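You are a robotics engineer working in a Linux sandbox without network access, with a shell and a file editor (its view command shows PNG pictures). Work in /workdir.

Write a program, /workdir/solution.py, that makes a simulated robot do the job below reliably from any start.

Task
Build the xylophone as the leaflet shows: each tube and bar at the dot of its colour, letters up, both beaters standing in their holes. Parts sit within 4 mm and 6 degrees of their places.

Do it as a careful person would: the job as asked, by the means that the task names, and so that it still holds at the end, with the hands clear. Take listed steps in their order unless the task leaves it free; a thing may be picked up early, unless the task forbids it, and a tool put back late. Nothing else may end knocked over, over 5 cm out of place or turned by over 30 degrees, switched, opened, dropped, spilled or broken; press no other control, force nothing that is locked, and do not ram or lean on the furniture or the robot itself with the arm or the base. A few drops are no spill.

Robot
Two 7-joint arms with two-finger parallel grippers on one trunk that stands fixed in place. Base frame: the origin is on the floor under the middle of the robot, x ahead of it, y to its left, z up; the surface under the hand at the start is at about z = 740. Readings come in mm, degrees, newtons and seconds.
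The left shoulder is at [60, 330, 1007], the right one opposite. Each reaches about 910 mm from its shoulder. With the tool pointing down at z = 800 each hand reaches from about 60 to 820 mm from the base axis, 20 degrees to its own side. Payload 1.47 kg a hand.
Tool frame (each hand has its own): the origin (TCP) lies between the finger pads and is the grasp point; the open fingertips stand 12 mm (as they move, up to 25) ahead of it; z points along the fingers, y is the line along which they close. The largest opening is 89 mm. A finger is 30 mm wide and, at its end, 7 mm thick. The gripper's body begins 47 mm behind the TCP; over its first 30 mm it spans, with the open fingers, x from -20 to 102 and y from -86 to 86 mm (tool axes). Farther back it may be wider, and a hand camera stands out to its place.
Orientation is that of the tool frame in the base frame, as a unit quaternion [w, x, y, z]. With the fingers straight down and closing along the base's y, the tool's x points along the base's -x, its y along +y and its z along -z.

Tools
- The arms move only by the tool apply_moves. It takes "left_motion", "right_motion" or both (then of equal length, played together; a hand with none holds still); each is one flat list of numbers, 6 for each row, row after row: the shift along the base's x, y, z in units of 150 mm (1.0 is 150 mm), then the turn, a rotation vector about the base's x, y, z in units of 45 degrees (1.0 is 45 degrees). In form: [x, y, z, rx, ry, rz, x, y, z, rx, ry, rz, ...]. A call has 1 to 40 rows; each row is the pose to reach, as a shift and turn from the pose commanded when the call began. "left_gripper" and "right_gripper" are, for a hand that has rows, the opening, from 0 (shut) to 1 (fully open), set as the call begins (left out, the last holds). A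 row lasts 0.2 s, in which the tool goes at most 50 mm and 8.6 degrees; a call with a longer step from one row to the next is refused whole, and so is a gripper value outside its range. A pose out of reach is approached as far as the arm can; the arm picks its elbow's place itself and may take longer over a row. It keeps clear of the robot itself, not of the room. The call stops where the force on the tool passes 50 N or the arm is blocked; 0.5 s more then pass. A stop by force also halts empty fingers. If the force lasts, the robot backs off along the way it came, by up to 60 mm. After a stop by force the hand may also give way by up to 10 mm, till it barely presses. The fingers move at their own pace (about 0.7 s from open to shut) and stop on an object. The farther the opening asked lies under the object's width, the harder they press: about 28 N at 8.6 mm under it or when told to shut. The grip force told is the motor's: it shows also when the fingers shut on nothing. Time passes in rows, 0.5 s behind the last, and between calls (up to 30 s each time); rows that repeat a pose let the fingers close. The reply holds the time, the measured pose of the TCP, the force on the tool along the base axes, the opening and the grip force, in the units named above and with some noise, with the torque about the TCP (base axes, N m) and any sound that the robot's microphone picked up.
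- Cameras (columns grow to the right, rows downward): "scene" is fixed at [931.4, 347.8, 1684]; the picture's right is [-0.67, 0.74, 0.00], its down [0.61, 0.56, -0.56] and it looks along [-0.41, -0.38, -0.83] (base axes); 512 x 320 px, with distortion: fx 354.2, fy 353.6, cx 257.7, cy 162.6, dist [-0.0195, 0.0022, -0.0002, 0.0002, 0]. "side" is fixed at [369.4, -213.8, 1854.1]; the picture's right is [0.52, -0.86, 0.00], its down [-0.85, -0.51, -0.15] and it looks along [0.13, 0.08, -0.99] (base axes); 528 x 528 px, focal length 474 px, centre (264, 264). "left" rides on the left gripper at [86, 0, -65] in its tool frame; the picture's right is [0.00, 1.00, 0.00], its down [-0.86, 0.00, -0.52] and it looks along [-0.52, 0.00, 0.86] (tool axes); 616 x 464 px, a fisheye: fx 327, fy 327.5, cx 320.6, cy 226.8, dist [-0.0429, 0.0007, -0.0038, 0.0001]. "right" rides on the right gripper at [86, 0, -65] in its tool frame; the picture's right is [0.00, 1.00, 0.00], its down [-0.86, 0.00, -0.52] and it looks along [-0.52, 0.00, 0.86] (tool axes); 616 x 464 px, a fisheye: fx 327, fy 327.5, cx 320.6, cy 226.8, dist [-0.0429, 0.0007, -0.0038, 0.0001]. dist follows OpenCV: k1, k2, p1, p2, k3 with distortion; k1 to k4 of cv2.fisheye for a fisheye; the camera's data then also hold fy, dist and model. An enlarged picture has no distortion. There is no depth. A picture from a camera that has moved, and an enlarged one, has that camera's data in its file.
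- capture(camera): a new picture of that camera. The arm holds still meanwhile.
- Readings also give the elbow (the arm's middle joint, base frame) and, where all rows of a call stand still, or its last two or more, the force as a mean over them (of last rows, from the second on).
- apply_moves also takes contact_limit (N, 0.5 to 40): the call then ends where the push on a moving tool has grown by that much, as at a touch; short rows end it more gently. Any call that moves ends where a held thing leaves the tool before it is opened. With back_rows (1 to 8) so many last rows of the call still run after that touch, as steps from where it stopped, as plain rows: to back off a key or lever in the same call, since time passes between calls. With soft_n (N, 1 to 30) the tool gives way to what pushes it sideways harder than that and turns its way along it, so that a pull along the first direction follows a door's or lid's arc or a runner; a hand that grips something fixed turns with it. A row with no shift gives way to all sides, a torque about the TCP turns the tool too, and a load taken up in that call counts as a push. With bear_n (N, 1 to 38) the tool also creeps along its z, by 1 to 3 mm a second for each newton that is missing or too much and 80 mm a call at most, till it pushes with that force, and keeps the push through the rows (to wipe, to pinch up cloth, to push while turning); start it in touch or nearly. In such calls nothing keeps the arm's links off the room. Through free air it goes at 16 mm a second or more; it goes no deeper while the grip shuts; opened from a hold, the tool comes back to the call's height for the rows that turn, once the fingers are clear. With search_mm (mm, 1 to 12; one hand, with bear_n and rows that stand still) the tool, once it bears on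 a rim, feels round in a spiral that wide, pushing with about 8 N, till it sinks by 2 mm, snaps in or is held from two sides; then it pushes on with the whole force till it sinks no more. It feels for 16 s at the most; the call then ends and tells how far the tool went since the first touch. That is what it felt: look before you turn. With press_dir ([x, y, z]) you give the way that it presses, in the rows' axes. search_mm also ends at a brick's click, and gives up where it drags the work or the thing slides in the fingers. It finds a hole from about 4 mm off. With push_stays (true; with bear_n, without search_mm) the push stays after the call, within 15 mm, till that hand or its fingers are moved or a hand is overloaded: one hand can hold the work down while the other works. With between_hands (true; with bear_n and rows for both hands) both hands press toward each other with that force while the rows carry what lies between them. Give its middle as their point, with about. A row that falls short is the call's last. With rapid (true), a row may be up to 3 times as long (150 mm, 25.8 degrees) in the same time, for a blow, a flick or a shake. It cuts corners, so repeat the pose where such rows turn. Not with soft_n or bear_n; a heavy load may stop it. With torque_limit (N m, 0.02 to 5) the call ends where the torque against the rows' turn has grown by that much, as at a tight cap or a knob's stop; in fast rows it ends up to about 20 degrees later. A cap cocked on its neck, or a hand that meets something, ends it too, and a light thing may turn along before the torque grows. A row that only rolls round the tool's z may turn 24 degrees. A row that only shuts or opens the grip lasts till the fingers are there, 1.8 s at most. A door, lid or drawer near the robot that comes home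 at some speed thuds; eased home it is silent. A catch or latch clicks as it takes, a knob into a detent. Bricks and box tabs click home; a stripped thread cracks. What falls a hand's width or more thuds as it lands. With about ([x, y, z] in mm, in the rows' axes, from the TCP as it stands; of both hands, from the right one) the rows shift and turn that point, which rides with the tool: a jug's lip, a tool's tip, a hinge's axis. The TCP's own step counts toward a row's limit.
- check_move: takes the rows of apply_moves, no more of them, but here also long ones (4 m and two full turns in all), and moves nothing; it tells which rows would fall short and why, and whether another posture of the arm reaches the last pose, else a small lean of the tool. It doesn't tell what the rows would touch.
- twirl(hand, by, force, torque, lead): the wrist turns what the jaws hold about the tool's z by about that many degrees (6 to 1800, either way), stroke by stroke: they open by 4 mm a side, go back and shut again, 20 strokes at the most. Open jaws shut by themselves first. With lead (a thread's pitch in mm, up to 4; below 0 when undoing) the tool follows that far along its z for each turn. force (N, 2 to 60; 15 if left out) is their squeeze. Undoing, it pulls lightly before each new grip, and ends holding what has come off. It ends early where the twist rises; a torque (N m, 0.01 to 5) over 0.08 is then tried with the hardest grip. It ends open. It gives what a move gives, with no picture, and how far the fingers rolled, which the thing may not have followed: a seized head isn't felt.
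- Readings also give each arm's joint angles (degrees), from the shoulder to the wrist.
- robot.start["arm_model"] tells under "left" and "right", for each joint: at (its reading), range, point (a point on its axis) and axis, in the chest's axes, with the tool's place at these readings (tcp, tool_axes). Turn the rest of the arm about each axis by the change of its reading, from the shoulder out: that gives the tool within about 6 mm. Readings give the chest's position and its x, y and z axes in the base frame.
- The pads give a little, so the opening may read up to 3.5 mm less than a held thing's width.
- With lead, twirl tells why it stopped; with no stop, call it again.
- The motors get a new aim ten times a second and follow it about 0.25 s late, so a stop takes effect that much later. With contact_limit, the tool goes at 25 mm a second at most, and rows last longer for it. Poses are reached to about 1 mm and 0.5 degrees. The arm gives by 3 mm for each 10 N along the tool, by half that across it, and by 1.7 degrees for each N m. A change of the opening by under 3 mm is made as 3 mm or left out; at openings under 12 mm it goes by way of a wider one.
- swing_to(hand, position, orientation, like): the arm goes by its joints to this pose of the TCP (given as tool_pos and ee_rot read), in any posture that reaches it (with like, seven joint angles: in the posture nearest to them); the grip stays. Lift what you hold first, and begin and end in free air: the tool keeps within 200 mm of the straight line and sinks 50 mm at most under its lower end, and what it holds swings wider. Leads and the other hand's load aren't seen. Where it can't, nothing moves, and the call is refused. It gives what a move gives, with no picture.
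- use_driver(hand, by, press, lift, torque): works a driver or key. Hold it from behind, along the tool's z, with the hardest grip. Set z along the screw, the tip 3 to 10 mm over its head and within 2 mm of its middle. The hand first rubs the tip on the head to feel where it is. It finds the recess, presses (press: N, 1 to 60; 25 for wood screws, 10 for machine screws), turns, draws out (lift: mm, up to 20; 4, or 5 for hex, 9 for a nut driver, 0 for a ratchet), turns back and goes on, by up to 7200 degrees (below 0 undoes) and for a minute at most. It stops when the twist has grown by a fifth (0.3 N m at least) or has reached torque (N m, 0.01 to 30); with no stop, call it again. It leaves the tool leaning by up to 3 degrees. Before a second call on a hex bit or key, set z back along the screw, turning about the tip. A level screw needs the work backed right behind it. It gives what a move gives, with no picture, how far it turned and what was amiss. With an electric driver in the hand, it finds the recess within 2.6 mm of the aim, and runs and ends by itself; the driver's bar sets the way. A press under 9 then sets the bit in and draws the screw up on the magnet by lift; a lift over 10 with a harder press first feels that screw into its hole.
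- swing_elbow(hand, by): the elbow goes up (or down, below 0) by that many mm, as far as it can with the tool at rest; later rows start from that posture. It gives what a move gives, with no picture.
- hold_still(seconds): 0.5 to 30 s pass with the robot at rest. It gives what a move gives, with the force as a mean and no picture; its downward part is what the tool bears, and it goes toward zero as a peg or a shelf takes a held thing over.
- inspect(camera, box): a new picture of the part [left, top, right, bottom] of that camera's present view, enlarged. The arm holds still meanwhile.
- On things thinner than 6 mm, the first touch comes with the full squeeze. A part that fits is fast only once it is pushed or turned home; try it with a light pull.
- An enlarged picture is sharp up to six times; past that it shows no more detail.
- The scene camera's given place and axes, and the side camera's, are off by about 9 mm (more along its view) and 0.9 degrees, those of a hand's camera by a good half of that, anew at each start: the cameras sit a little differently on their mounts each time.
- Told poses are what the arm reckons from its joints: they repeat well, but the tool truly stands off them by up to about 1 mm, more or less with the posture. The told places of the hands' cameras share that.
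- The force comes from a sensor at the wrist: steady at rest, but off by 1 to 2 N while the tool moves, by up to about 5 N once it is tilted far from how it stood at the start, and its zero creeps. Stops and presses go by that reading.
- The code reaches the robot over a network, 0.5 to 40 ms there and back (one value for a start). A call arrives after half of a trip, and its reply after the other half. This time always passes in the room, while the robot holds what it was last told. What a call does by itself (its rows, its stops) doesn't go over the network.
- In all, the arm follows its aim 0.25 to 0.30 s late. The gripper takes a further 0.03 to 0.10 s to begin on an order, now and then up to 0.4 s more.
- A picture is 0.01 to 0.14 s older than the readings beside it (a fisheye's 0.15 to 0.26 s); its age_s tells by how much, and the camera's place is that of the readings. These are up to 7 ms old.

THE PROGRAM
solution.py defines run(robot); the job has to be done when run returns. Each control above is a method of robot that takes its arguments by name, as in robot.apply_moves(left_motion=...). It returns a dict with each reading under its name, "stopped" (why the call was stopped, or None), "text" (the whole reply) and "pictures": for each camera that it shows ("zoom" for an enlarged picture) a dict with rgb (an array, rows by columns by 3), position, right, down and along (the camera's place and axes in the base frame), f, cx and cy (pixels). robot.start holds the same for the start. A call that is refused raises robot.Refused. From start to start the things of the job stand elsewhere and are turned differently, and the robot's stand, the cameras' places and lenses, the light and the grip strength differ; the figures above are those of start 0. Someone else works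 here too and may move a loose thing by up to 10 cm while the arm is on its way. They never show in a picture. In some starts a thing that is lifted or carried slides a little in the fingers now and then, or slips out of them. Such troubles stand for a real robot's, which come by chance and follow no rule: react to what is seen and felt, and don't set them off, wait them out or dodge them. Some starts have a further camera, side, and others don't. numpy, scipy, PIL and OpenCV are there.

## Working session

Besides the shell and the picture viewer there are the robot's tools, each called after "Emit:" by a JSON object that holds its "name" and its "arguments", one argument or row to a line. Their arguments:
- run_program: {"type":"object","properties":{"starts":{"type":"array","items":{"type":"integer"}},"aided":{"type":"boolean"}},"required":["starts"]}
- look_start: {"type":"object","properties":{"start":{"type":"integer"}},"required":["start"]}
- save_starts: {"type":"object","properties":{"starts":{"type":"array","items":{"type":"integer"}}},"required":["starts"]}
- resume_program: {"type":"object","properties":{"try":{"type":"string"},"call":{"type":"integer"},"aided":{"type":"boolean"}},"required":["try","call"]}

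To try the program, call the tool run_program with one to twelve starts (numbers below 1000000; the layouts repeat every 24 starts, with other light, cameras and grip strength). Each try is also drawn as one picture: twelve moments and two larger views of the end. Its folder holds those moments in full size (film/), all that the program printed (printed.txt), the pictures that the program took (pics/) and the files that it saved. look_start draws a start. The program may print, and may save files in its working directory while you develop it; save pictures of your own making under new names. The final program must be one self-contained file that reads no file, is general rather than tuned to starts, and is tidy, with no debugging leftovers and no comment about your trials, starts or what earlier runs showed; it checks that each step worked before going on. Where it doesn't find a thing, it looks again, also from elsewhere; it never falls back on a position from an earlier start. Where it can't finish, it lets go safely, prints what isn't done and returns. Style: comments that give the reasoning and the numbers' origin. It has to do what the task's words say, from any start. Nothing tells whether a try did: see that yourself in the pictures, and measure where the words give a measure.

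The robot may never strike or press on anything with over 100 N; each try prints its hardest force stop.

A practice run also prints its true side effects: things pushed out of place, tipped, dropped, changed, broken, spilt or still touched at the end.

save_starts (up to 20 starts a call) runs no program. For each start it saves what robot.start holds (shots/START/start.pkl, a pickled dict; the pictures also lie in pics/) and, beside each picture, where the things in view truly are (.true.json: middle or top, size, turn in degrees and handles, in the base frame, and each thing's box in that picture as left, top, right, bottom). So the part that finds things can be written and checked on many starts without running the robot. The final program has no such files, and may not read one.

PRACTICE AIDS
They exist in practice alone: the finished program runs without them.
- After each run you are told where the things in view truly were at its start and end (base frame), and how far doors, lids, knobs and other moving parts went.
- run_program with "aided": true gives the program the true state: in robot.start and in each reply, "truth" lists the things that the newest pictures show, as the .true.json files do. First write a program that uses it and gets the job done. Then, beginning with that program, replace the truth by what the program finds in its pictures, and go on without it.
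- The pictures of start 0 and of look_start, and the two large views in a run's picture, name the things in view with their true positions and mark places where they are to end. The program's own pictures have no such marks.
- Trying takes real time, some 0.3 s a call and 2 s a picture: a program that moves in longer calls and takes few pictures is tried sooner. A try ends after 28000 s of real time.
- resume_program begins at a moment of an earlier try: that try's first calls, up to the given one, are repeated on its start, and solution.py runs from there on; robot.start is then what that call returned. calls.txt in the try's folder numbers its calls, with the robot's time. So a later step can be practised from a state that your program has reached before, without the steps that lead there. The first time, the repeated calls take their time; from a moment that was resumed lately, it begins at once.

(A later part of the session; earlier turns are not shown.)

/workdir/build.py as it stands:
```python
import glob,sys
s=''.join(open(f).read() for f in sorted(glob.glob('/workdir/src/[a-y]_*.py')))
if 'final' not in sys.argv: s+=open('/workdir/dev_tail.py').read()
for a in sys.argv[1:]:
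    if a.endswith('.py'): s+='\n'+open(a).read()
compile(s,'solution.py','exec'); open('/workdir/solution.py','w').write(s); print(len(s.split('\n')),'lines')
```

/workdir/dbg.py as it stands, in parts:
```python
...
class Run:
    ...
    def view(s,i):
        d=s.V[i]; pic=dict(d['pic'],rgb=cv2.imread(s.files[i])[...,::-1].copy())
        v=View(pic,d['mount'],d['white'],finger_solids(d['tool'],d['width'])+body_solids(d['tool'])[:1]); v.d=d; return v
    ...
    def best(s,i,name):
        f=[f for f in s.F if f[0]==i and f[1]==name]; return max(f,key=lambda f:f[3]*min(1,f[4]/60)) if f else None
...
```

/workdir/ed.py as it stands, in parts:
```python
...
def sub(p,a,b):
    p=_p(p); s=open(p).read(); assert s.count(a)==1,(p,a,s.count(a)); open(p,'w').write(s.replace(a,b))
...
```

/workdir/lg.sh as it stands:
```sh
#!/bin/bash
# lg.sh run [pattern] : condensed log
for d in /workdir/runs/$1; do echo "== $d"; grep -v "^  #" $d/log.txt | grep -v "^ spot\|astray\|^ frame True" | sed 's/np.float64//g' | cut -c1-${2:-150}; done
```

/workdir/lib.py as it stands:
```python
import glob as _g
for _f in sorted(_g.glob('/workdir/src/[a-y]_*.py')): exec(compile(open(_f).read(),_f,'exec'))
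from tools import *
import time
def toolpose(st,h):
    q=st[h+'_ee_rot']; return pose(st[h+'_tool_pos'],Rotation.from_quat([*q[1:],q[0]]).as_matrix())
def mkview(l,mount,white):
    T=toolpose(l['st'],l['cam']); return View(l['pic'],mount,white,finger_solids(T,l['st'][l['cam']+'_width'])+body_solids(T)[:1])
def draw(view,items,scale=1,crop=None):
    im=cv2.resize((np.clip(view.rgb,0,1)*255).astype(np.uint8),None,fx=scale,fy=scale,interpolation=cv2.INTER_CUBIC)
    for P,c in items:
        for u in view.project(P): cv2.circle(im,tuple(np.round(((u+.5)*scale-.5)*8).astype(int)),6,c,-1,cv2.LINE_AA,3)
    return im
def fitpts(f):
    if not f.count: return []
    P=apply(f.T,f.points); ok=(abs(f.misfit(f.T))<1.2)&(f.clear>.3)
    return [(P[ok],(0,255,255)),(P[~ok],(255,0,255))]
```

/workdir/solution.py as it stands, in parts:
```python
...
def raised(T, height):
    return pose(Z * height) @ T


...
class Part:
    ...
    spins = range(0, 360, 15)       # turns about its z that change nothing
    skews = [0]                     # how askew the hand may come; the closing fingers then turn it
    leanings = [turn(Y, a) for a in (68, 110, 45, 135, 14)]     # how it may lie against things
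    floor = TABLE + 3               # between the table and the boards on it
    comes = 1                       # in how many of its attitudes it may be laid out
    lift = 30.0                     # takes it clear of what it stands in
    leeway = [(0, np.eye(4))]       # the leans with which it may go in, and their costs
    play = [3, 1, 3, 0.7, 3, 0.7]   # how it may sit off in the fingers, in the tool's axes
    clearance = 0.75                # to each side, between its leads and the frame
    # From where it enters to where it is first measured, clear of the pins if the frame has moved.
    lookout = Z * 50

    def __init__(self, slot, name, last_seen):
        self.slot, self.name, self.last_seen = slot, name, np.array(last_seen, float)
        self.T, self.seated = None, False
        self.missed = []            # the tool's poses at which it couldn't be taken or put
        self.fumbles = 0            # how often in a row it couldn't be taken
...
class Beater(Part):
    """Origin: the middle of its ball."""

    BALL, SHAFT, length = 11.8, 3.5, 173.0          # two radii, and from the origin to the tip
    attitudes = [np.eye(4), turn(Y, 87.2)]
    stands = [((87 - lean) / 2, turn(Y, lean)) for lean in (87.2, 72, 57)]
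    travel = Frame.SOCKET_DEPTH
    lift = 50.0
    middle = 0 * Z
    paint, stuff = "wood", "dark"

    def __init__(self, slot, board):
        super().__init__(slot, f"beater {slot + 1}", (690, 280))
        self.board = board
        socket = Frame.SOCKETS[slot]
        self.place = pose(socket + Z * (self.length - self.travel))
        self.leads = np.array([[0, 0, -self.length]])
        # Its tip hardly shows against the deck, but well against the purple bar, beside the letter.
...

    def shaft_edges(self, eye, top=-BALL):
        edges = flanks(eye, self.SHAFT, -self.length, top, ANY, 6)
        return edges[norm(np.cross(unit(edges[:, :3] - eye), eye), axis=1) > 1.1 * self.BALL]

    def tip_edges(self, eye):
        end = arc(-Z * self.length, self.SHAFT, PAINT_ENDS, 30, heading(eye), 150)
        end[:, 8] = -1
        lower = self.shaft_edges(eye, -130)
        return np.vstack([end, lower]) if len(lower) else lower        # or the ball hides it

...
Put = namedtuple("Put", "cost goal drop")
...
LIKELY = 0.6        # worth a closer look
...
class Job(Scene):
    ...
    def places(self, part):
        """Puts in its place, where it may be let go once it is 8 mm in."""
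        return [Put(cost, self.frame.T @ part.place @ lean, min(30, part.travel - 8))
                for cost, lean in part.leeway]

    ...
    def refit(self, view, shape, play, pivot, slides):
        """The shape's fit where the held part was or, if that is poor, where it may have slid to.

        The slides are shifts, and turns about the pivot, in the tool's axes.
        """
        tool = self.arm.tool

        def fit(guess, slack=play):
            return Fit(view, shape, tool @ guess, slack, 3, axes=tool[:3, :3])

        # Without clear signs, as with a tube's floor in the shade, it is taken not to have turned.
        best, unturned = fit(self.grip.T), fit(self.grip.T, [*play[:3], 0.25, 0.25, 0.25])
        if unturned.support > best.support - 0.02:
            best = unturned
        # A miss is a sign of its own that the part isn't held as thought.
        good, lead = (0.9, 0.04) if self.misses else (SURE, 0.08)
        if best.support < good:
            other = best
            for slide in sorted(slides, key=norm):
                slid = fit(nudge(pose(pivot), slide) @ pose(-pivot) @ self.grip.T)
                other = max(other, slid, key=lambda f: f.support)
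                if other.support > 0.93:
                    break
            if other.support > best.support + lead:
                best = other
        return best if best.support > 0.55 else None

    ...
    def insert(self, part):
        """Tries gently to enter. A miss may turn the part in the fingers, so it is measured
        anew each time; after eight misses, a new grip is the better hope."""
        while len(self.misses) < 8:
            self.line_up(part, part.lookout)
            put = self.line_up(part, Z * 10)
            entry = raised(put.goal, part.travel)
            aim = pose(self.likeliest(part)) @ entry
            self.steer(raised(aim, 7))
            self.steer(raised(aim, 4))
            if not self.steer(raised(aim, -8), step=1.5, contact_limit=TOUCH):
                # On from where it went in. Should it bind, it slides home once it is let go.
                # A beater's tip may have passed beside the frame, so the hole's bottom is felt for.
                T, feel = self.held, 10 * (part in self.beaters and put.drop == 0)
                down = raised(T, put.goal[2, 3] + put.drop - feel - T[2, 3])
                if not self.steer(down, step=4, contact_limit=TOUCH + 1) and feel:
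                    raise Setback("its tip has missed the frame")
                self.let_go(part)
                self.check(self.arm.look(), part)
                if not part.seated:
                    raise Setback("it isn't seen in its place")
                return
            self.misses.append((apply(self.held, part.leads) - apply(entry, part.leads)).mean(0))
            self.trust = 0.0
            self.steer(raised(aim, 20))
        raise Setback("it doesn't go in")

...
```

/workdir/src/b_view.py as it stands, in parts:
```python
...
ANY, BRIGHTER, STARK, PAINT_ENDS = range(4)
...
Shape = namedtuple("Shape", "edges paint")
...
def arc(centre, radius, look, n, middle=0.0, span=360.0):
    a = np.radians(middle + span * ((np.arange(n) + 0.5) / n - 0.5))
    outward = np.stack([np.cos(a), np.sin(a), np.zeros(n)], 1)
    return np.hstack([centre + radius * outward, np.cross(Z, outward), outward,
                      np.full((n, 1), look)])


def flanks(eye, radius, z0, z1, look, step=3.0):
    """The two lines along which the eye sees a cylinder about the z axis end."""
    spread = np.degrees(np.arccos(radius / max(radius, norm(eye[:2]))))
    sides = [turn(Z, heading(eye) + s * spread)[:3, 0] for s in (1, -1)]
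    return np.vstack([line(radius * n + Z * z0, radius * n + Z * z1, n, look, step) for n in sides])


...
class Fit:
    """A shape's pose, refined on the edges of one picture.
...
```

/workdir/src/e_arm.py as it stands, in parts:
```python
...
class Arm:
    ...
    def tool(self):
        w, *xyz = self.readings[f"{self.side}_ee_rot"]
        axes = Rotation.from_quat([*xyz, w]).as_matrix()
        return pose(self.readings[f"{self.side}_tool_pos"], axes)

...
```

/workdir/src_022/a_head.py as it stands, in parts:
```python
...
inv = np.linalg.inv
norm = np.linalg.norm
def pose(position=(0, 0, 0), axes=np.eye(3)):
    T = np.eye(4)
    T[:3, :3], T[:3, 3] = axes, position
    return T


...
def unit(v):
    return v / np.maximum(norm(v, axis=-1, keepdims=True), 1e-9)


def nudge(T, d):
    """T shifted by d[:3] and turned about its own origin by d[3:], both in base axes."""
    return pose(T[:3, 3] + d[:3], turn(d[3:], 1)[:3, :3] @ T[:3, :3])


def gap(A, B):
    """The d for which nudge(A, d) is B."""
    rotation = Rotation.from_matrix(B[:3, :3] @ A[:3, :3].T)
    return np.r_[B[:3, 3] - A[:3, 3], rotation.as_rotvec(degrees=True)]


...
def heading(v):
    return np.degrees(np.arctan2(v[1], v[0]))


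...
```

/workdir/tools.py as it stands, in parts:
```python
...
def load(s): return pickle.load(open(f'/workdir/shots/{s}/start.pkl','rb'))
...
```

```bash
cd /workdir; export OMP_NUM_THREADS=1; cp -r src src_ctx9; cat > t43.py <<'E'
from dbg import *
import pickle,types
B=BY['beater 1']; res=[]
tips=pickle.load(open('tips.pkl','rb')); runs={}
def mk(step):
    def tip_edges(eye):
        end = arc(-Z * B.length, B.SHAFT, PAINT_ENDS, 30, heading(eye), 150); end[:, 8] = -1
        e = flanks(eye, B.SHAFT, -B.length, -130, ANY, step); e=e[norm(np.cross(unit(e[:, :3] - eye), eye), axis=1) > 1.1 * B.BALL]
        return np.vstack([end, e]) if len(e) else e
    return Shape(tip_edges,'wood')
step=float(sys.argv[1]); S=mk(step)
for name,i,good,last,log in tips:
    if not good and name!='024_start116': continue
    if name=='024_start116' and i in (80,84): continue
    if name not in runs: runs={name:Run(name)}
    r=runs[name]; v=r.view(i); tool=v.d['tool']
    j=next(t[1] for t in tips if t[0]==name and t[1]>=i and t[3])
    if name=='024_start116' and not good: j=76
    f=max((f for f in r.F if f[0]==j and f[1]=='tip'),key=lambda f:f[3]); G=inv(r.V[j]['tool'])@f[2]
    ball=np.array(v.d['grip'][0])[:3,3]; G[:3,3]=ball
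    rows=[]
    for s in np.arange(-24,24.1,1.5):
        g=nudge(pose(ball),np.r_[0,0,0,0,s,0])@pose(-ball)@G
        fit=Fit(v,S,tool@g,[.01,.01,.01,1,2,1],3,axes=tool[:3,:3])
        d=gap(G,inv(tool)@fit.T)[3:]
        rows.append((s,d[1],np.hypot(d[0],d[2]),fit.support))
    res.append((name,i,last,np.array(rows)))
pickle.dump(res,open(f'tipres{step:g}.pkl','wb'))
E
(python3 t43.py 3 & python3 t43.py 6; wait); python3 t43.py 4; cat > t44.py <<'E'
import pickle,numpy as np,collections
for step in (6,4,3):
  res=pickle.load(open(f'tipres{step}.pkl','rb'))
  for thr in (0.55,0.6,0.65):
    C=collections.Counter()
    for name,i,last,R in res:
        for s0 in (0,-3,3,-7.5,7.5):
          for good,lead in ((.9,.04),):
            b=R[np.argmin(abs(R[:,0]-s0))]
            if b[3]<good:
                o=b
                for r in R[np.argsort(abs(R[:,0]-s0),kind='stable')]:
                    if r[3]>o[3]: o=r
                    if o[3]>.93: break
                if o[3]>max(b[3]+lead,thr): b=o
            e=b[1] if b[3]>.55 else s0
            C[last,s0!=0,'ok' if abs(e)<1.3 else 'same' if abs(e-s0)<1.3 else 'BAD']+=1
    print(step,thr,' '.join(f"{'deck' if k[0] else 'look'}{'+off' if k[1] else ''}:{k[2]}={v}" for k,v in sorted(C.items())))
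E
python3 t44.py
```

```text
6 0.55 look:BAD=6 look:ok=83 look+off:BAD=26 look+off:ok=269 look+off:same=61 deck:ok=87 deck+off:ok=348
6 0.6 look:BAD=6 look:ok=83 look+off:BAD=26 look+off:ok=248 look+off:same=82 deck:ok=87 deck+off:ok=348
6 0.65 look:BAD=5 look:ok=84 look+off:BAD=23 look+off:ok=216 look+off:same=117 deck:ok=87 deck+off:ok=345 deck+off:same=3
4 0.55 look:BAD=2 look:ok=87 look+off:BAD=7 look+off:ok=299 look+off:same=50 deck:ok=87 deck+off:ok=348
4 0.6 look:BAD=1 look:ok=88 look+off:BAD=4 look+off:ok=279 look+off:same=73 deck:ok=87 deck+off:ok=345 deck+off:same=3
4 0.65 look:ok=89 look+off:BAD=1 look+off:ok=256 look+off:same=99 deck:ok=87 deck+off:ok=345 deck+off:same=3
3 0.55 look:BAD=2 look:ok=87 look+off:BAD=5 look+off:ok=304 look+off:same=47 deck:ok=87 deck+off:ok=348
3 0.6 look:ok=89 look+off:ok=281 look+off:same=75 deck:ok=87 deck+off:ok=346 deck+off:same=2
3 0.65 look:ok=89 look+off:ok=275 look+off:same=81 deck:ok=87 deck+off:ok=346 deck+off:same=2
```

```bash
cd /workdir; export OMP_NUM_THREADS=1; cat ed.py; python3 - <<'E'
from ed import *
sub('d_parts','''    def shaft_edges(self, eye, top=-BALL):
        edges = flanks(eye, self.SHAFT, -self.length, top, ANY, 6)
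''','''    def shaft_edges(self, eye, top=-BALL, step=6):
        edges = flanks(eye, self.SHAFT, -self.length, top, ANY, step)
''')
sub('d_parts','''    def tip_edges(self, eye):
        end =''','''    def tip_edges(self, eye):
        """The shaft gets as many samples as its round end, or a hole could pass for the tip."""
        end =''')
sub('d_parts','lower = self.shaft_edges(eye, -130)','lower = self.shaft_edges(eye, -130, 3)')
sub('d_parts','''    clearance = 0.75 ''','''    entered = 8.0                   # so far in without a touch, it has found its hole or pins
    clearance = 0.75 ''')
sub('d_parts','''    lift = 50.0
''','''    lift = 50.0
    entered = 17.0      # on the deck, its tip skids and its ball gives way before the force tells
''')
sub('h_job','if other.support > best.support + lead:','if other.support > max(best.support + lead, LIKELY):')
sub('h_job','''        """Puts in its place, where it may be let go once it is 8 mm in."""
        return [Put(cost, self.frame.T @ part.place @ lean, min(30, part.travel - 8))''','''        """Puts in its place, where it may be let go once it has entered."""
        return [Put(cost, self.frame.T @ part.place @ lean, min(30, part.travel - part.entered))''')
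sub('h_job','raised(aim, -8), step=1.5','raised(aim, -part.entered), step=1.5')
E
grep -n "entered" src/*.py; python3 build.py; awk 'length>100' solution.py | head -3 | cut -c1-80
```

```text
def _p(p): return '/workdir/'+p if '.' in p else f'/workdir/src/{p}.py'
def sub(p,a,b):
    p=_p(p); s=open(p).read(); assert s.count(a)==1,(p,a,s.count(a)); open(p,'w').write(s.replace(a,b))
def between(p,a,b,new):
    p=_p(p); s=open(p).read(); i=s.index(a); j=s.index(b,i) if b else len(s); open(p,'w').write(s[:i]+new+s[j:])
src/d_parts.py:49:    entered = 8.0                   # so far in without a touch, it has found its hole or pins
src/d_parts.py:360:    entered = 17.0      # on the deck, its tip skids and its ball gives way before the force tells
src/h_job.py:21:        """Puts in its place, where it may be let go once it has entered."""
src/h_job.py:22:        return [Put(cost, self.frame.T @ part.place @ lean, min(30, part.travel - part.entered))
src/h_job.py:320:            if not self.steer(raised(aim, -part.entered), step=1.5, contact_limit=TOUCH):
2175 lines
    _n(f"  #{_calls[0]} {s.side[0]} {name[:5]} n{len(k.get(s.side+'_motion',[]))
    if 'short' in R['text'] or 'thud' in R['text']: _n('   TEXT',[l for l in R['
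        r=s._r.capture(**k); _calls[0]+=1; s.truth=r.get('truth'); s.pic={a:b fo
```

Emit:
{"name": "run_program", "arguments": {
  "starts": [120,121,122,123,124,125,126,127,128,129,130,131]
}}

```text
start 120: the program ran to its end; ended at 659 s after 377 calls; force stops 0; side effects: none; picture: runs/025_start120/film.png
truly, at the start (base frame, mm): xylophone frame middle [599.0, -98.0, 810.0], turned 172.0 degrees; red resonator middle [635.0, 275.0, 788.0], turned -90.0 degrees; red bar middle [564.0, -357.0, 760.0], turned 176.0 degrees; orange resonator middle [513.0, 97.0, 778.0], turned 161.0 degrees; orange bar middle [745.0, -377.0, 760.0], turned -180.0 degrees; yellow resonator middle [635.0, 195.0, 779.0], turned -90.0 degrees; yellow bar middle [455.0, -379.0, 760.0], turned -180.0 degrees; green resonator middle [588.0, 329.0, 769.0], turned -123.0 degrees; green bar middle [629.0, -378.0, 760.0], turned -180.0 degrees; blue resonator middle [495.0, 275.0, 771.0], turned -90.0 degrees; blue bar middle [513.0, -379.0, 760.0], turned -180.0 degrees; purple resonator middle [647.0, 112.0, 761.0], turned -58.0 degrees; purple bar middle [687.0, -377.0, 760.0], turned -180.0 degrees; xylophone beater middle [707.0, 276.0, 838.0], turned -90.0 degrees; xylophone beater middle [705.0, 195.0, 838.0], turned -90.0 degrees; recorder middle joint middle [467.0, 505.0, 760.0], turned -90.0 degrees
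truly, at the end (base frame, mm): xylophone frame middle [599.0, -98.0, 810.0], turned 172.0 degrees; red resonator middle [736.0, -116.0, 809.0], turned -98.0 degrees; red bar middle [736.0, -117.0, 865.0], turned 172.0 degrees; orange resonator middle [689.0, -110.0, 814.0], turned -173.0 degrees; orange bar middle [690.0, -110.0, 865.0], turned 172.0 degrees; yellow resonator middle [644.0, -103.0, 818.0], turned -97.0 degrees; yellow bar middle [644.0, -103.0, 865.0], turned 173.0 degrees; green resonator middle [599.0, -98.0, 823.0], turned -126.0 degrees; green bar middle [599.0, -98.0, 865.0], turned 172.0 degrees; blue resonator middle [553.0, -91.0, 826.0], turned -98.0 degrees; blue bar middle [553.0, -91.0, 865.0], turned 173.0 degrees; purple resonator middle [508.0, -85.0, 830.0], turned -80.0 degrees; purple bar middle [508.0, -84.0, 865.0], turned 172.0 degrees; xylophone beater middle [451.0, -114.0, 883.0], turned -113.0 degrees; xylophone beater middle [458.0, -43.0, 883.0], turned -98.0 degrees; recorder middle joint middle [467.0, 505.0, 760.0], turned -90.0 degrees
The xylophone is built.

start 121: the program ran to its end; ended at 633 s after 362 calls; force stops 0; side effects: none; picture: runs/025_start121/film.png
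truly, at the start (base frame, mm): xylophone frame middle [607.0, 10.0, 810.0], turned 17.0 degrees; red resonator middle [635.0, 325.0, 788.0], turned -90.0 degrees; red bar middle [581.0, -330.0, 760.0], turned 180.0 degrees; orange resonator middle [495.0, 245.0, 783.0], turned -90.0 degrees; orange bar middle [786.0, -350.0, 758.0], turned 21.0 degrees; yellow resonator middle [614.0, 177.0, 774.0], turned -179.0 degrees; yellow bar middle [465.0, -330.0, 760.0], turned 180.0 degrees; green resonator middle [446.0, 193.0, 769.0], turned 45.0 degrees; green bar middle [639.0, -330.0, 760.0], turned 180.0 degrees; blue resonator middle [445.0, 379.0, 766.0], turned 26.0 degrees; blue bar middle [523.0, -330.0, 760.0], turned 180.0 degrees; purple resonator middle [560.0, 184.0, 761.0], turned -13.0 degrees; purple bar middle [697.0, -330.0, 760.0], turned 180.0 degrees; xylophone beater middle [705.0, 325.0, 837.0], turned -90.0 degrees; xylophone beater middle [705.0, 245.0, 837.0], turned -90.0 degrees; recorder middle joint middle [467.0, 555.0, 760.0], turned -90.0 degrees
truly, at the end (base frame, mm): xylophone frame middle [607.0, 10.0, 810.0], turned 17.0 degrees; red resonator middle [475.0, -31.0, 809.0], turned -133.0 degrees; red bar middle [475.0, -31.0, 865.0], turned -163.0 degrees; orange resonator middle [519.0, -18.0, 814.0], turned -104.0 degrees; orange bar middle [520.0, -17.0, 865.0], turned -163.0 degrees; yellow resonator middle [564.0, -4.0, 818.0], turned 166.0 degrees; yellow bar middle [564.0, -3.0, 865.0], turned -163.0 degrees; green resonator middle [607.0, 9.0, 823.0], turned 46.0 degrees; green bar middle [608.0, 10.0, 865.0], turned -163.0 degrees; blue resonator middle [651.0, 22.0, 826.0], turned -4.0 degrees; blue bar middle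 [652.0, 24.0, 865.0], turned -164.0 degrees; purple resonator middle [696.0, 36.0, 830.0], turned -14.0 degrees; purple bar middle [696.0, 36.0, 865.0], turned -164.0 degrees; xylophone beater middle [760.0, 17.0, 883.0], turned -149.0 degrees; xylophone beater middle [737.0, 86.0, 882.0], turned -103.0 degrees; recorder foot joint middle [530.0, 480.0, 762.0], turned -90.0 degrees
The xylophone is built.

start 122: the program ran to its end; ended at 1143 s after 501 calls; force stops 0; side effects: none; picture: runs/025_start122/film.png
truly, at the start (base frame, mm): xylophone frame middle [654.0, -23.0, 810.0], turned 16.0 degrees; red resonator middle [699.0, 326.0, 788.0], turned -90.0 degrees; red bar middle [641.0, -320.0, 760.0], turned -179.0 degrees; orange resonator middle [572.0, 135.0, 778.0], turned -27.0 degrees; orange bar middle [815.0, -315.0, 760.0], turned -179.0 degrees; yellow resonator middle [699.0, 246.0, 779.0], turned -90.0 degrees; yellow bar middle [525.0, -357.0, 760.0], turned -3.0 degrees; green resonator middle [629.0, 326.0, 774.0], turned -90.0 degrees; green bar middle [699.0, -318.0, 760.0], turned -179.0 degrees; blue resonator middle [501.0, 368.0, 766.0], turned -142.0 degrees; blue bar middle [583.0, -321.0, 760.0], turned -179.0 degrees; purple resonator middle [629.0, 246.0, 766.0], turned -90.0 degrees; purple bar middle [757.0, -317.0, 760.0], turned -179.0 degrees; xylophone beater middle [768.0, 327.0, 838.0], turned -90.0 degrees; xylophone beater middle [769.0, 247.0, 837.0], turned -90.0 degrees; tube board middle [659.0, 286.0, 762.0], turned -90.0 degrees
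truly, at the end (base frame, mm): xylophone frame middle [654.0, -23.0, 810.0], turned 16.0 degrees; red resonator middle [522.0, -62.0, 809.0], turned -104.0 degrees; red bar middle [522.0, -61.0, 865.0], turned -163.0 degrees; orange resonator middle [567.0, -49.0, 814.0], turned -25.0 degrees; orange bar middle [567.0, -48.0, 865.0], turned 16.0 degrees; yellow resonator middle [611.0, -36.0, 818.0], turned -118.0 degrees; yellow bar middle [611.0, -36.0, 865.0], turned 16.0 degrees; green resonator middle [654.0, -24.0, 823.0], turned -119.0 degrees; green bar middle [655.0, -24.0, 865.0], turned -163.0 degrees; blue resonator middle [699.0, -10.0, 826.0], turned -167.0 degrees; blue bar middle [698.0, -10.0, 865.0], turned -164.0 degrees; purple resonator middle [743.0, 3.0, 830.0], turned -89.0 degrees; purple bar middle [742.0, 2.0, 865.0], turned -164.0 degrees; xylophone beater middle [786.0, 52.0, 882.0], turned -134.0 degrees; xylophone beater middle [805.0, -17.0, 883.0], turned -103.0 degrees; recorder middle joint middle [517.0, 555.0, 760.0], turned -90.0 degrees
red tube: it doesn't go in
red tube: the left arm was stopped: stopped in row 5 (left hand): the held thing left the tool
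yellow bar: the right arm was stopped: stopped in row 7 (right hand): the held thing left the tool
The xylophone is built.

start 123: the program ran to its end; ended at 722 s after 420 calls; force stops 0; side effects: none; picture: runs/025_start123/film.png
truly, at the start (base frame, mm): xylophone frame middle [604.0, -9.0, 810.0], turned 32.0 degrees; red resonator middle [635.0, 325.0, 788.0], turned -90.0 degrees; red bar middle [572.0, -327.0, 760.0], turned 178.0 degrees; orange resonator middle [498.0, 188.0, 778.0], turned 134.0 degrees; orange bar middle [758.0, -267.0, 757.0], turned 166.0 degrees; yellow resonator middle [620.0, 180.0, 774.0], turned 104.0 degrees; yellow bar middle [456.0, -322.0, 760.0], turned 178.0 degrees; green resonator middle [565.0, 325.0, 774.0], turned -90.0 degrees; green bar middle [630.0, -329.0, 760.0], turned 178.0 degrees; blue resonator middle [495.0, 325.0, 771.0], turned -90.0 degrees; blue bar middle [514.0, -325.0, 760.0], turned 178.0 degrees; purple resonator middle [565.0, 245.0, 766.0], turned -90.0 degrees; purple bar middle [684.0, -292.0, 759.0], turned -176.0 degrees; xylophone beater middle [705.0, 325.0, 838.0], turned -90.0 degrees; xylophone beater middle [705.0, 245.0, 837.0], turned -90.0 degrees
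truly, at the end (base frame, mm): xylophone frame middle [604.0, -9.0, 810.0], turned 32.0 degrees; red resonator middle [487.0, -82.0, 809.0], turned -118.0 degrees; red bar middle [487.0, -82.0, 865.0], turned -148.0 degrees; orange resonator middle [527.0, -57.0, 814.0], turned 145.0 degrees; orange bar middle [526.0, -58.0, 865.0], turned -149.0 degrees; yellow resonator middle [565.0, -33.0, 818.0], turned 83.0 degrees; yellow bar middle [565.0, -33.0, 865.0], turned -148.0 degrees; green resonator middle [604.0, -8.0, 823.0], turned -88.0 degrees; green bar middle [604.0, -8.0, 865.0], turned -148.0 degrees; blue resonator middle [643.0, 15.0, 826.0], turned -88.0 degrees; blue bar middle [643.0, 15.0, 865.0], turned -148.0 degrees; purple resonator middle [683.0, 40.0, 830.0], turned -89.0 degrees; purple bar middle [682.0, 41.0, 865.0], turned -148.0 degrees; xylophone beater middle [749.0, 38.0, 883.0], turned -88.0 degrees; xylophone beater middle [712.0, 98.0, 883.0], turned -103.0 degrees; recorder foot joint middle [529.0, 480.0, 762.0], turned -90.0 degrees
orange tube: the left arm was stopped: stopped in row 7 (left hand): the held thing left the tool
The xylophone is built.

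start 124: the program ran to its end; ended at 753 s after 394 calls; force stops 0; side effects: none; picture: runs/025_start124/film.png
truly, at the start (base frame, mm): xylophone frame middle [557.0, 25.0, 810.0], turned -163.0 degrees; red resonator middle [585.0, 425.0, 788.0], turned -90.0 degrees; red bar middle [540.0, -222.0, 760.0], turned 176.0 degrees; orange resonator middle [570.0, 243.0, 778.0], turned 139.0 degrees; orange bar middle [714.0, -236.0, 760.0], turned 176.0 degrees; yellow resonator middle [659.0, 234.0, 774.0], turned -104.0 degrees; yellow bar middle [424.0, -213.0, 760.0], turned 176.0 degrees; green resonator middle [400.0, 474.0, 769.0], turned 94.0 degrees; green bar middle [598.0, -227.0, 760.0], turned 176.0 degrees; blue resonator middle [407.0, 291.0, 766.0], turned -177.0 degrees; blue bar middle [482.0, -218.0, 760.0], turned 176.0 degrees; purple resonator middle [492.0, 222.0, 761.0], turned -166.0 degrees; purple bar middle [656.0, -231.0, 760.0], turned 176.0 degrees; xylophone beater middle [657.0, 426.0, 838.0], turned -90.0 degrees; xylophone beater middle [655.0, 344.0, 838.0], turned -90.0 degrees; bar board middle [569.0, -225.0, 746.0], turned -94.0 degrees
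truly, at the end (base frame, mm): xylophone frame middle [558.0, 25.0, 810.0], turned -164.0 degrees; red resonator middle [691.0, 65.0, 809.0], turned -118.0 degrees; red bar middle [691.0, 64.0, 865.0], turned -164.0 degrees; orange resonator middle [646.0, 51.0, 814.0], turned -114.0 degrees; orange bar middle [646.0, 51.0, 865.0], turned -163.0 degrees; yellow resonator middle [603.0, 39.0, 818.0], turned -117.0 degrees; yellow bar middle [602.0, 38.0, 865.0], turned -164.0 degrees; green resonator middle [557.0, 26.0, 823.0], turned 108.0 degrees; green bar middle [558.0, 25.0, 865.0], turned -164.0 degrees; blue resonator middle [513.0, 13.0, 826.0], turned -88.0 degrees; blue bar middle [514.0, 12.0, 865.0], turned -163.0 degrees; purple resonator middle [470.0, 0.0, 830.0], turned -133.0 degrees; purple bar middle [469.0, -1.0, 865.0], turned -163.0 degrees; xylophone beater middle [409.0, 16.0, 883.0], turned -103.0 degrees; xylophone beater middle [426.0, -50.0, 882.0], turned -119.0 degrees; recorder foot joint middle [480.0, 580.0, 762.0], turned -90.0 degrees
green tube: the left arm was stopped: stopped in row 17 (left hand): the held thing left the tool
The xylophone is built.

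start 125: the program ran to its end; ended at 645 s after 380 calls; force stops 0; side effects: none; picture: runs/025_start125/film.png
truly, at the start (base frame, mm): xylophone frame middle [601.0, -8.0, 810.0], turned 1.0 degrees; red resonator middle [652.0, 374.0, 788.0], turned -89.0 degrees; red bar middle [581.0, -280.0, 760.0], turned 180.0 degrees; orange resonator middle [513.0, 291.0, 783.0], turned -89.0 degrees; orange bar middle [773.0, -230.0, 758.0], turned -4.0 degrees; yellow resonator middle [663.0, 172.0, 774.0], turned -172.0 degrees; yellow bar middle [465.0, -280.0, 760.0], turned 180.0 degrees; green resonator middle [640.0, 427.0, 769.0], turned -133.0 degrees; green bar middle [639.0, -280.0, 760.0], turned 180.0 degrees; blue resonator middle [489.0, 425.0, 766.0], turned -108.0 degrees; blue bar middle [523.0, -280.0, 760.0], turned 180.0 degrees; purple resonator middle [580.0, 195.0, 761.0], turned -116.0 degrees; purple bar middle [697.0, -280.0, 760.0], turned 180.0 degrees; xylophone beater middle [723.0, 377.0, 838.0], turned -89.0 degrees; xylophone beater middle [723.0, 295.0, 838.0], turned -89.0 degrees; bar board middle [610.0, -280.0, 746.0], turned -90.0 degrees
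truly, at the end (base frame, mm): xylophone frame middle [601.0, -8.0, 810.0], turned 1.0 degrees; red resonator middle [462.0, -13.0, 809.0], turned -132.0 degrees; red bar middle [463.0, -11.0, 865.0], turned -178.0 degrees; orange resonator middle [509.0, -11.0, 814.0], turned -132.0 degrees; orange bar middle [509.0, -12.0, 865.0], turned 1.0 degrees; yellow resonator middle [554.0, -10.0, 818.0], turned 156.0 degrees; yellow bar middle [555.0, -9.0, 865.0], turned -179.0 degrees; green resonator middle [600.0, -9.0, 823.0], turned -179.0 degrees; green bar middle [600.0, -9.0, 865.0], turned -178.0 degrees; blue resonator middle [647.0, -8.0, 826.0], turned -169.0 degrees; blue bar middle [647.0, -8.0, 865.0], turned -178.0 degrees; purple resonator middle [692.0, -6.0, 830.0], turned -90.0 degrees; purple bar middle [692.0, -6.0, 865.0], turned -179.0 degrees; xylophone beater middle [748.0, -39.0, 883.0], turned -87.0 degrees; xylophone beater middle [747.0, 31.0, 882.0], turned -117.0 degrees; recorder foot joint middle [530.0, 530.0, 762.0], turned -90.0 degrees
purple tube: the fingers shut to 0 mm, not 33
The xylophone is built.

start 126: the program ran to its end; ended at 673 s after 384 calls; force stops 0; side effects: none; picture: runs/025_start126/film.png
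truly, at the start (base frame, mm): xylophone frame middle [674.0, -23.0, 810.0], turned -69.0 degrees; red resonator middle [635.0, 325.0, 788.0], turned -90.0 degrees; red bar middle [581.0, -330.0, 760.0], turned 180.0 degrees; orange resonator middle [493.0, 150.0, 778.0], turned 168.0 degrees; orange bar middle [755.0, -330.0, 760.0], turned 180.0 degrees; yellow resonator middle [635.0, 245.0, 779.0], turned -90.0 degrees; yellow bar middle [469.0, -280.0, 758.0], turned 4.0 degrees; green resonator middle [565.0, 325.0, 774.0], turned -90.0 degrees; green bar middle [639.0, -330.0, 760.0], turned 180.0 degrees; blue resonator middle [548.0, 381.0, 766.0], turned -9.0 degrees; blue bar middle [523.0, -330.0, 760.0], turned 180.0 degrees; purple resonator middle [565.0, 245.0, 766.0], turned -90.0 degrees; purple bar middle [697.0, -330.0, 760.0], turned 180.0 degrees; xylophone beater middle [707.0, 326.0, 838.0], turned -90.0 degrees; xylophone beater middle [705.0, 244.0, 838.0], turned -90.0 degrees; tube board middle [595.0, 285.0, 762.0], turned -90.0 degrees
truly, at the end (base frame, mm): xylophone frame middle [674.0, -23.0, 810.0], turned -69.0 degrees; red resonator middle [624.0, 106.0, 809.0], turned -98.0 degrees; red bar middle [625.0, 106.0, 865.0], turned 111.0 degrees; orange resonator middle [640.0, 63.0, 814.0], turned 160.0 degrees; orange bar middle [642.0, 63.0, 865.0], turned 111.0 degrees; yellow resonator middle [658.0, 20.0, 818.0], turned -99.0 degrees; yellow bar middle [658.0, 20.0, 865.0], turned 111.0 degrees; green resonator middle [674.0, -23.0, 823.0], turned -98.0 degrees; green bar middle [674.0, -23.0, 865.0], turned 111.0 degrees; blue resonator middle [690.0, -65.0, 826.0], turned -20.0 degrees; blue bar middle [691.0, -66.0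, 865.0], turned 111.0 degrees; purple resonator middle [708.0, -108.0, 830.0], turned -25.0 degrees; purple bar middle [707.0, -109.0, 865.0], turned 111.0 degrees; xylophone beater middle [695.0, -172.0, 883.0], turned -114.0 degrees; xylophone beater middle [760.0, -147.0, 882.0], turned -129.0 degrees; recorder foot joint middle [530.0, 480.0, 762.0], turned -90.0 degrees
The xylophone is built.

start 127: the program ran to its end; ended at 706 s after 385 calls; force stops 0; side effects: none; picture: runs/025_start127/film.png
truly, at the start (base frame, mm): xylophone frame middle [612.0, -39.0, 810.0], turned 162.0 degrees; red resonator middle [446.0, 290.0, 783.0], turned -91.0 degrees; red bar middle [579.0, -303.0, 760.0], turned 174.0 degrees; orange resonator middle [536.0, 157.0, 778.0], turned -41.0 degrees; orange bar middle [752.0, -320.0, 760.0], turned 174.0 degrees; yellow resonator middle [595.0, 164.0, 774.0], turned -78.0 degrees; yellow bar middle [463.0, -291.0, 760.0], turned 174.0 degrees; green resonator middle [565.0, 325.0, 774.0], turned -90.0 degrees; green bar middle [637.0, -308.0, 760.0], turned 174.0 degrees; blue resonator middle [581.0, 381.0, 766.0], turned -100.0 degrees; blue bar middle [521.0, -297.0, 760.0], turned 174.0 degrees; purple resonator middle [565.0, 245.0, 766.0], turned -90.0 degrees; purple bar middle [694.0, -314.0, 760.0], turned 174.0 degrees; xylophone beater middle [707.0, 326.0, 838.0], turned -90.0 degrees; xylophone beater middle [705.0, 244.0, 838.0], turned -90.0 degrees; bar board middle [608.0, -305.0, 746.0], turned -96.0 degrees
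truly, at the end (base frame, mm): xylophone frame middle [612.0, -39.0, 810.0], turned 162.0 degrees; red resonator middle [744.0, -81.0, 809.0], turned -79.0 degrees; red bar middle [744.0, -82.0, 865.0], turned 162.0 degrees; orange resonator middle [700.0, -67.0, 814.0], turned -27.0 degrees; orange bar middle [699.0, -67.0, 865.0], turned 162.0 degrees; yellow resonator middle [655.0, -53.0, 818.0], turned -82.0 degrees; yellow bar middle [656.0, -54.0, 865.0], turned 163.0 degrees; green resonator middle [612.0, -39.0, 823.0], turned -107.0 degrees; green bar middle [612.0, -38.0, 865.0], turned 162.0 degrees; blue resonator middle [569.0, -25.0, 826.0], turned -137.0 degrees; blue bar middle [569.0, -25.0, 865.0], turned 162.0 degrees; purple resonator middle [525.0, -11.0, 830.0], turned -108.0 degrees; purple bar middle [524.0, -10.0, 865.0], turned 162.0 degrees; xylophone beater middle [485.0, 38.0, 883.0], turned -93.0 degrees; xylophone beater middle [462.0, -26.0, 882.0], turned -108.0 degrees; recorder foot joint middle [530.0, 480.0, 762.0], turned -90.0 degrees
The xylophone is built.

start 128: the program ran to its end; ended at 661 s after 371 calls; force stops 0; side effects: none; picture: runs/025_start128/film.png
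truly, at the start (base frame, mm): xylophone frame middle [475.0, -4.0, 810.0], turned -85.0 degrees; red resonator middle [554.0, 330.0, 788.0], turned -89.0 degrees; red bar middle [545.0, -317.0, 760.0], turned 179.0 degrees; orange resonator middle [615.0, 179.0, 778.0], turned 78.0 degrees; orange bar middle [719.0, -319.0, 760.0], turned 179.0 degrees; yellow resonator middle [555.0, 250.0, 779.0], turned -89.0 degrees; yellow bar middle [430.0, -332.0, 760.0], turned -9.0 degrees; green resonator middle [484.0, 329.0, 774.0], turned -89.0 degrees; green bar middle [603.0, -317.0, 760.0], turned 179.0 degrees; blue resonator middle [414.0, 328.0, 771.0], turned -89.0 degrees; blue bar middle [487.0, -316.0, 760.0], turned 179.0 degrees; purple resonator middle [671.0, 166.0, 761.0], turned 85.0 degrees; purple bar middle [661.0, -318.0, 760.0], turned 179.0 degrees; xylophone beater middle [623.0, 331.0, 837.0], turned -89.0 degrees; xylophone beater middle [625.0, 251.0, 837.0], turned -89.0 degrees; tube board middle [514.0, 289.0, 762.0], turned -89.0 degrees
truly, at the end (base frame, mm): xylophone frame middle [475.0, -4.0, 810.0], turned -85.0 degrees; red resonator middle [463.0, 133.0, 809.0], turned -113.0 degrees; red bar middle [462.0, 134.0, 865.0], turned 95.0 degrees; orange resonator middle [466.0, 89.0, 814.0], turned 70.0 degrees; orange bar middle [466.0, 87.0, 865.0], turned 95.0 degrees; yellow resonator middle [470.0, 42.0, 818.0], turned -69.0 degrees; yellow bar middle [471.0, 41.0, 865.0], turned -85.0 degrees; green resonator middle [475.0, -3.0, 823.0], turned -131.0 degrees; green bar middle [475.0, -3.0, 865.0], turned 94.0 degrees; blue resonator middle [478.0, -49.0, 826.0], turned -129.0 degrees; blue bar middle [480.0, -49.0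, 865.0], turned 95.0 degrees; purple resonator middle [483.0, -95.0, 830.0], turned 68.0 degrees; purple bar middle [483.0, -96.0, 865.0], turned 95.0 degrees; xylophone beater middle [454.0, -155.0, 883.0], turned -99.0 degrees; xylophone beater middle [522.0, -147.0, 882.0], turned -114.0 degrees; recorder foot joint middle [480.0, 480.0, 762.0], turned -90.0 degrees
The xylophone is built.

start 129: the program ran to its end; ended at 696 s after 411 calls; force stops 0; side effects: none; picture: runs/025_start129/film.png
truly, at the start (base frame, mm): xylophone frame middle [630.0, -1.0, 810.0], turned -110.0 degrees; red resonator middle [594.0, 326.0, 788.0], turned -90.0 degrees; red bar middle [531.0, -330.0, 760.0], turned -180.0 degrees; orange resonator middle [441.0, 190.0, 778.0], turned -54.0 degrees; orange bar middle [705.0, -330.0, 760.0], turned -180.0 degrees; yellow resonator middle [594.0, 246.0, 779.0], turned -90.0 degrees; yellow bar middle [415.0, -330.0, 760.0], turned -180.0 degrees; green resonator middle [524.0, 326.0, 774.0], turned -90.0 degrees; green bar middle [589.0, -330.0, 760.0], turned -180.0 degrees; blue resonator middle [396.0, 377.0, 766.0], turned -138.0 degrees; blue bar middle [472.0, -240.0, 754.0], turned 178.0 degrees; purple resonator middle [463.0, 127.0, 761.0], turned -49.0 degrees; purple bar middle [647.0, -330.0, 760.0], turned -180.0 degrees; xylophone beater middle [663.0, 326.0, 837.0], turned -90.0 degrees; xylophone beater middle [664.0, 246.0, 837.0], turned -90.0 degrees; tube board middle [554.0, 286.0, 762.0], turned -90.0 degrees
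truly, at the end (base frame, mm): xylophone frame middle [630.0, -1.0, 810.0], turned -110.0 degrees; red resonator middle [678.0, 128.0, 809.0], turned -104.0 degrees; red bar middle [678.0, 128.0, 865.0], turned 69.0 degrees; orange resonator middle [662.0, 84.0, 814.0], turned -62.0 degrees; orange bar middle [661.0, 85.0, 865.0], turned -111.0 degrees; yellow resonator middle [646.0, 41.0, 818.0], turned -110.0 degrees; yellow bar middle [646.0, 42.0, 865.0], turned -111.0 degrees; green resonator middle [629.0, -1.0, 823.0], turned -109.0 degrees; green bar middle [629.0, -1.0, 865.0], turned -111.0 degrees; blue resonator middle [614.0, -44.0, 826.0], turned -169.0 degrees; blue bar middle [614.0, -44.0, 865.0], turned 70.0 degrees; purple resonator middle [597.0, -87.0, 830.0], turned -65.0 degrees; purple bar middle [598.0, -86.0, 865.0], turned -110.0 degrees; xylophone beater middle [545.0, -127.0, 883.0], turned -95.0 degrees; xylophone beater middle [613.0, -153.0, 883.0], turned -156.0 degrees; recorder foot joint middle [479.0, 480.0, 762.0], turned -90.0 degrees
orange bar: the right arm was stopped: stopped in row 5 (right hand): the held thing left the tool
blue bar: the right arm was stopped: stopped in row 7 (right hand): the held thing left the tool
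The xylophone is built.

start 130: the program ran to its end; ended at 1201 s after 566 calls; force stops 0; side effects: none; picture: runs/025_start130/film.png
truly, at the start (base frame, mm): xylophone frame middle [653.0, -35.0, 810.0], turned -92.0 degrees; red resonator middle [639.0, 320.0, 788.0], turned -88.0 degrees; red bar middle [581.0, -330.0, 760.0], turned 180.0 degrees; orange resonator middle [486.0, 146.0, 778.0], turned -64.0 degrees; orange bar middle [790.0, -363.0, 753.0], turned -5.0 degrees; yellow resonator middle [641.0, 240.0, 779.0], turned -88.0 degrees; yellow bar middle [465.0, -330.0, 760.0], turned 180.0 degrees; green resonator middle [569.0, 318.0, 774.0], turned -88.0 degrees; green bar middle [639.0, -330.0, 760.0], turned 180.0 degrees; blue resonator middle [587.0, 376.0, 766.0], turned -8.0 degrees; blue bar middle [523.0, -330.0, 760.0], turned 180.0 degrees; purple resonator middle [571.0, 238.0, 766.0], turned -88.0 degrees; purple bar middle [697.0, -330.0, 760.0], turned 180.0 degrees; xylophone beater middle [711.0, 324.0, 838.0], turned -88.0 degrees; xylophone beater middle [711.0, 242.0, 838.0], turned -88.0 degrees; tube board middle [600.0, 279.0, 762.0], turned -88.0 degrees
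truly, at the end (base frame, mm): xylophone frame middle [653.0, -35.0, 810.0], turned -92.0 degrees; red resonator middle [658.0, 103.0, 809.0], turned -105.0 degrees; red bar middle [659.0, 103.0, 865.0], turned 88.0 degrees; orange resonator middle [656.0, 57.0, 814.0], turned -52.0 degrees; orange bar middle [656.0, 58.0, 865.0], turned -93.0 degrees; yellow resonator middle [654.0, 12.0, 818.0], turned 60.0 degrees; yellow bar middle [654.0, 11.0, 865.0], turned -92.0 degrees; green resonator middle [653.0, -34.0, 823.0], turned -92.0 degrees; green bar middle [653.0, -35.0, 865.0], turned -93.0 degrees; blue resonator middle [651.0, -80.0, 826.0], turned -28.0 degrees; blue bar middle [651.0, -81.0, 865.0], turned -92.0 degrees; purple resonator middle [649.0, -126.0, 830.0], turned -4.0 degrees; purple bar middle [650.0, -127.0, 865.0], turned -93.0 degrees; xylophone beater middle [684.0, -185.0, 883.0], turned -121.0 degrees; xylophone beater middle [613.0, -179.0, 883.0], turned -75.0 degrees; recorder foot joint middle [529.0, 480.0, 762.0], turned -90.0 degrees
yellow tube: the left arm was stopped: stopped in row 5 (left hand): the held thing left the tool
yellow tube: the left arm was stopped: stopped in row 13 (left hand): the arm was blocked (hand on something outside)
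orange bar: the fingers shut to 0 mm, not 34
The xylophone is built.

start 131: the program ran to its end; ended at 699 s after 393 calls; force stops 0; side effects: none; picture: runs/025_start131/film.png
truly, at the start (base frame, mm): xylophone frame middle [658.0, 48.0, 810.0], turned 15.0 degrees; red resonator middle [706.0, 429.0, 788.0], turned -92.0 degrees; red bar middle [629.0, -225.0, 760.0], turned -179.0 degrees; orange resonator middle [641.0, 280.0, 778.0], turned -70.0 degrees; orange bar middle [813.0, -256.0, 760.0], turned -13.0 degrees; yellow resonator middle [737.0, 233.0, 774.0], turned -153.0 degrees; yellow bar middle [513.0, -227.0, 760.0], turned -179.0 degrees; green resonator middle [636.0, 431.0, 774.0], turned -92.0 degrees; green bar middle [687.0, -225.0, 760.0], turned -179.0 degrees; blue resonator middle [566.0, 434.0, 771.0], turned -92.0 degrees; blue bar middle [571.0, -226.0, 760.0], turned -179.0 degrees; purple resonator middle [581.0, 247.0, 761.0], turned 105.0 degrees; purple bar middle [745.0, -224.0, 760.0], turned -179.0 degrees; xylophone beater middle [775.0, 426.0, 837.0], turned -92.0 degrees; xylophone beater middle [772.0, 346.0, 837.0], turned -92.0 degrees; bar board middle [658.0, -225.0, 746.0], turned -89.0 degrees
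truly, at the end (base frame, mm): xylophone frame middle [658.0, 48.0, 810.0], turned 15.0 degrees; red resonator middle [525.0, 13.0, 809.0], turned -134.0 degrees; red bar middle [525.0, 13.0, 865.0], turned -165.0 degrees; orange resonator middle [569.0, 24.0, 814.0], turned -84.0 degrees; orange bar middle [568.0, 24.0, 865.0], turned 15.0 degrees; yellow resonator middle [614.0, 36.0, 818.0], turned -65.0 degrees; yellow bar middle [614.0, 36.0, 865.0], turned -165.0 degrees; green resonator middle [658.0, 48.0, 823.0], turned -135.0 degrees; green bar middle [660.0, 48.0, 865.0], turned -165.0 degrees; blue resonator middle [703.0, 60.0, 826.0], turned -135.0 degrees; blue bar middle [703.0, 59.0, 865.0], turned -165.0 degrees; purple resonator middle [747.0, 72.0, 830.0], turned -15.0 degrees; purple bar middle [748.0, 73.0, 865.0], turned -165.0 degrees; xylophone beater middle [811.0, 52.0, 883.0], turned -77.0 degrees; xylophone beater middle [794.0, 118.0, 883.0], turned -92.0 degrees; recorder foot joint middle [580.0, 580.0, 762.0], turned -90.0 degrees
purple bar: it can't be put there as it is held
The xylophone is built.
```

```bash
cd /workdir; ls runs/025_start130 | head -20; ./lg.sh 025_start130 170 | sed -n '/INSTALL yellow tube/,/INSTALL green tube/p'; grep -n -B8 -A3 "was blocked" runs/025_start130/log.txt | grep "#" | cut -c1-200 | head -30
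```

```text
calls.txt
film
film.png
log.pkl
log.txt
pics
printed.txt
solution.py
INSTALL yellow tube call 99 cpu 35
 close v25 1.0 [641 240 814] 
 PICK 2.0 l az-75 tilt33 lean-0 open 49 direct
SETBACK #106 the left arm was stopped: stopped in row 5 (left hand): the held thing left the tool
 SPOT v27 yellow tube 0.78 [681 165 759] 
 close v28 0.85 [681 164 757] 
SETBACK #120 the left arm was stopped: stopped in row 13 (left hand): the arm was blocked (hand on something outside)
 close v30 0.7 [681 164 757] 
 close v31 0.89 [682 164 758] 
 DRAG 18.8 l az-45 tilt50 lean0 [-16 12 0]
 close v32 0.0 False 
 close v33 0.92 [666 179 759] 
 DRAG 13.1 l az74 tilt0 lean0 [48 5 0]
 close v34 0.83 [712 185 760] 
 close v35 0.79 [711 182 757] 
 close v36 0.87 [711 183 763] 
 close v37 0.71 [713 185 768] 
 close v38 0.91 [712 183 756] 
 close v39 0.95 [710 183 758] 
 DRAG 30.7 l az74 tilt0 lean40 [-89 -10 0]
 close v40 0.8 [722 172 757] 
 close v41 0.81 [723 171 758] 
 DRAG 15.5 l az42 tilt0 lean0 [15 -13 0]
 close v42 0.85 [734 159 757] 
 close v43 0.78 [733 160 757] 
 close v44 0.88 [733 160 757] 
 DRAG 21.0 l az73 tilt0 lean22 [48 4 0]
 close v45 0.2 False 
 close v46 0.91 [772 158 757] 
 DRAG 18.2 l az11 tilt31 lean0 [3 -48 0]
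 close v47 0.32 False 
 close v48 0.8 [771 139 756] 
 close v49 0.89 [771 138 760] 
 close v50 0.78 [771 137 759] 
 close v51 0.85 [770 139 757] 
 PICK 26.2 l az-10 tilt28 lean1 open 42 STAGE
 grip v52 0.73/53 best0.91 [21.6 1.3 -23.1 -0.3 -27 0.3] 
 let go [517 96 818] tilt 0
 close v53 0.82 [518 171 763] 
 close v54 0.95 [519 172 758] 
 PICK 7.7 l az89 tilt-31 lean1 open 49 direct
 grip v55 0.92/94 best0.92 [-1 1.2 0.7 0.3 1.8 0.4] 
 grip v56 0.95/94 best0.95 [-0.1 0 -0.2 0.1 0 0.1] 
 grip v57 0.95/94 best0.95 [0.2 -0.2 0.2 0 0.1 0] 
 peck in az-107 tilt53 lean1
 let go [653 12 869] tilt 0
 CHECK v58 yellow tube 0.92 [-0.4 0.7 1.8 0 -0.1 0] 
INSTALL green tube call 292 cpu 254
164-  #114 l apply n3 {'left_gripper': 1.0} [530.1, 257.7, 988.9] F [0.1, 0.0, 0.1] w 88.8 q [56, -28, -53, 147, -82, 13, 63] t 200.5 
165-  #115 VIEW 27
167-  #116 l apply n3  [530.3, 257.6, 1014.0] F [0.3, 0.0, 0.0] w 88.8 q [56, -33, -51, 146, -75, 18, 56] t 227.3 
168-  #117 l swing n0  [644.7, 174.3, 1014.5] F [-0.1, -0.4, 0.3] w 88.8 q [21, 2, -6, 129, 2, 1, -2] t 229.5 
169-  #118 l apply n5 {'left_gripper': 1.0} [644.0, 174.4, 905.0] F [-0.2, 0.0, 0.3] w 88.8 q [16, 16, -2, 133, -4, -16, 4] t 231.1 
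170-  #119 VIEW 28
172:  #120 l apply n13  [696.3, 168.6, 895.1] F [0.1, 0.1, -1.4] w 88.8 q [-39, 40, 49, 116, -42, -5, -14] t 238.8 stopped in row 13 (left hand): the arm was blocked (hand on something outside)
173:SETBACK #120 the left arm was stopped: stopped in row 13 (left hand): the arm was blocked (hand on something outside)
174-  #121 l apply n3 {'left_gripper': 1.0} [696.3, 165.5, 897.6] F [0.0, -0.1, 0.3] w 88.8 q [-41, 42, 51, 116, -42, -5, -14] t 240.0 
175-  #122 l apply n4  [690.5, 159.8, 957.7] F [0.2, -0.3, 0.4] w 88.8 q [-49, 39, 63, 116, -40, 2, -14] t 241.3 
176-  #123 l apply n4  [690.9, 159.8, 1020.0] F [0.0, 0.3, 0.1] w 88.8 q [-56, 38, 74, 114, -36, 11, -16] t 242.7 
```

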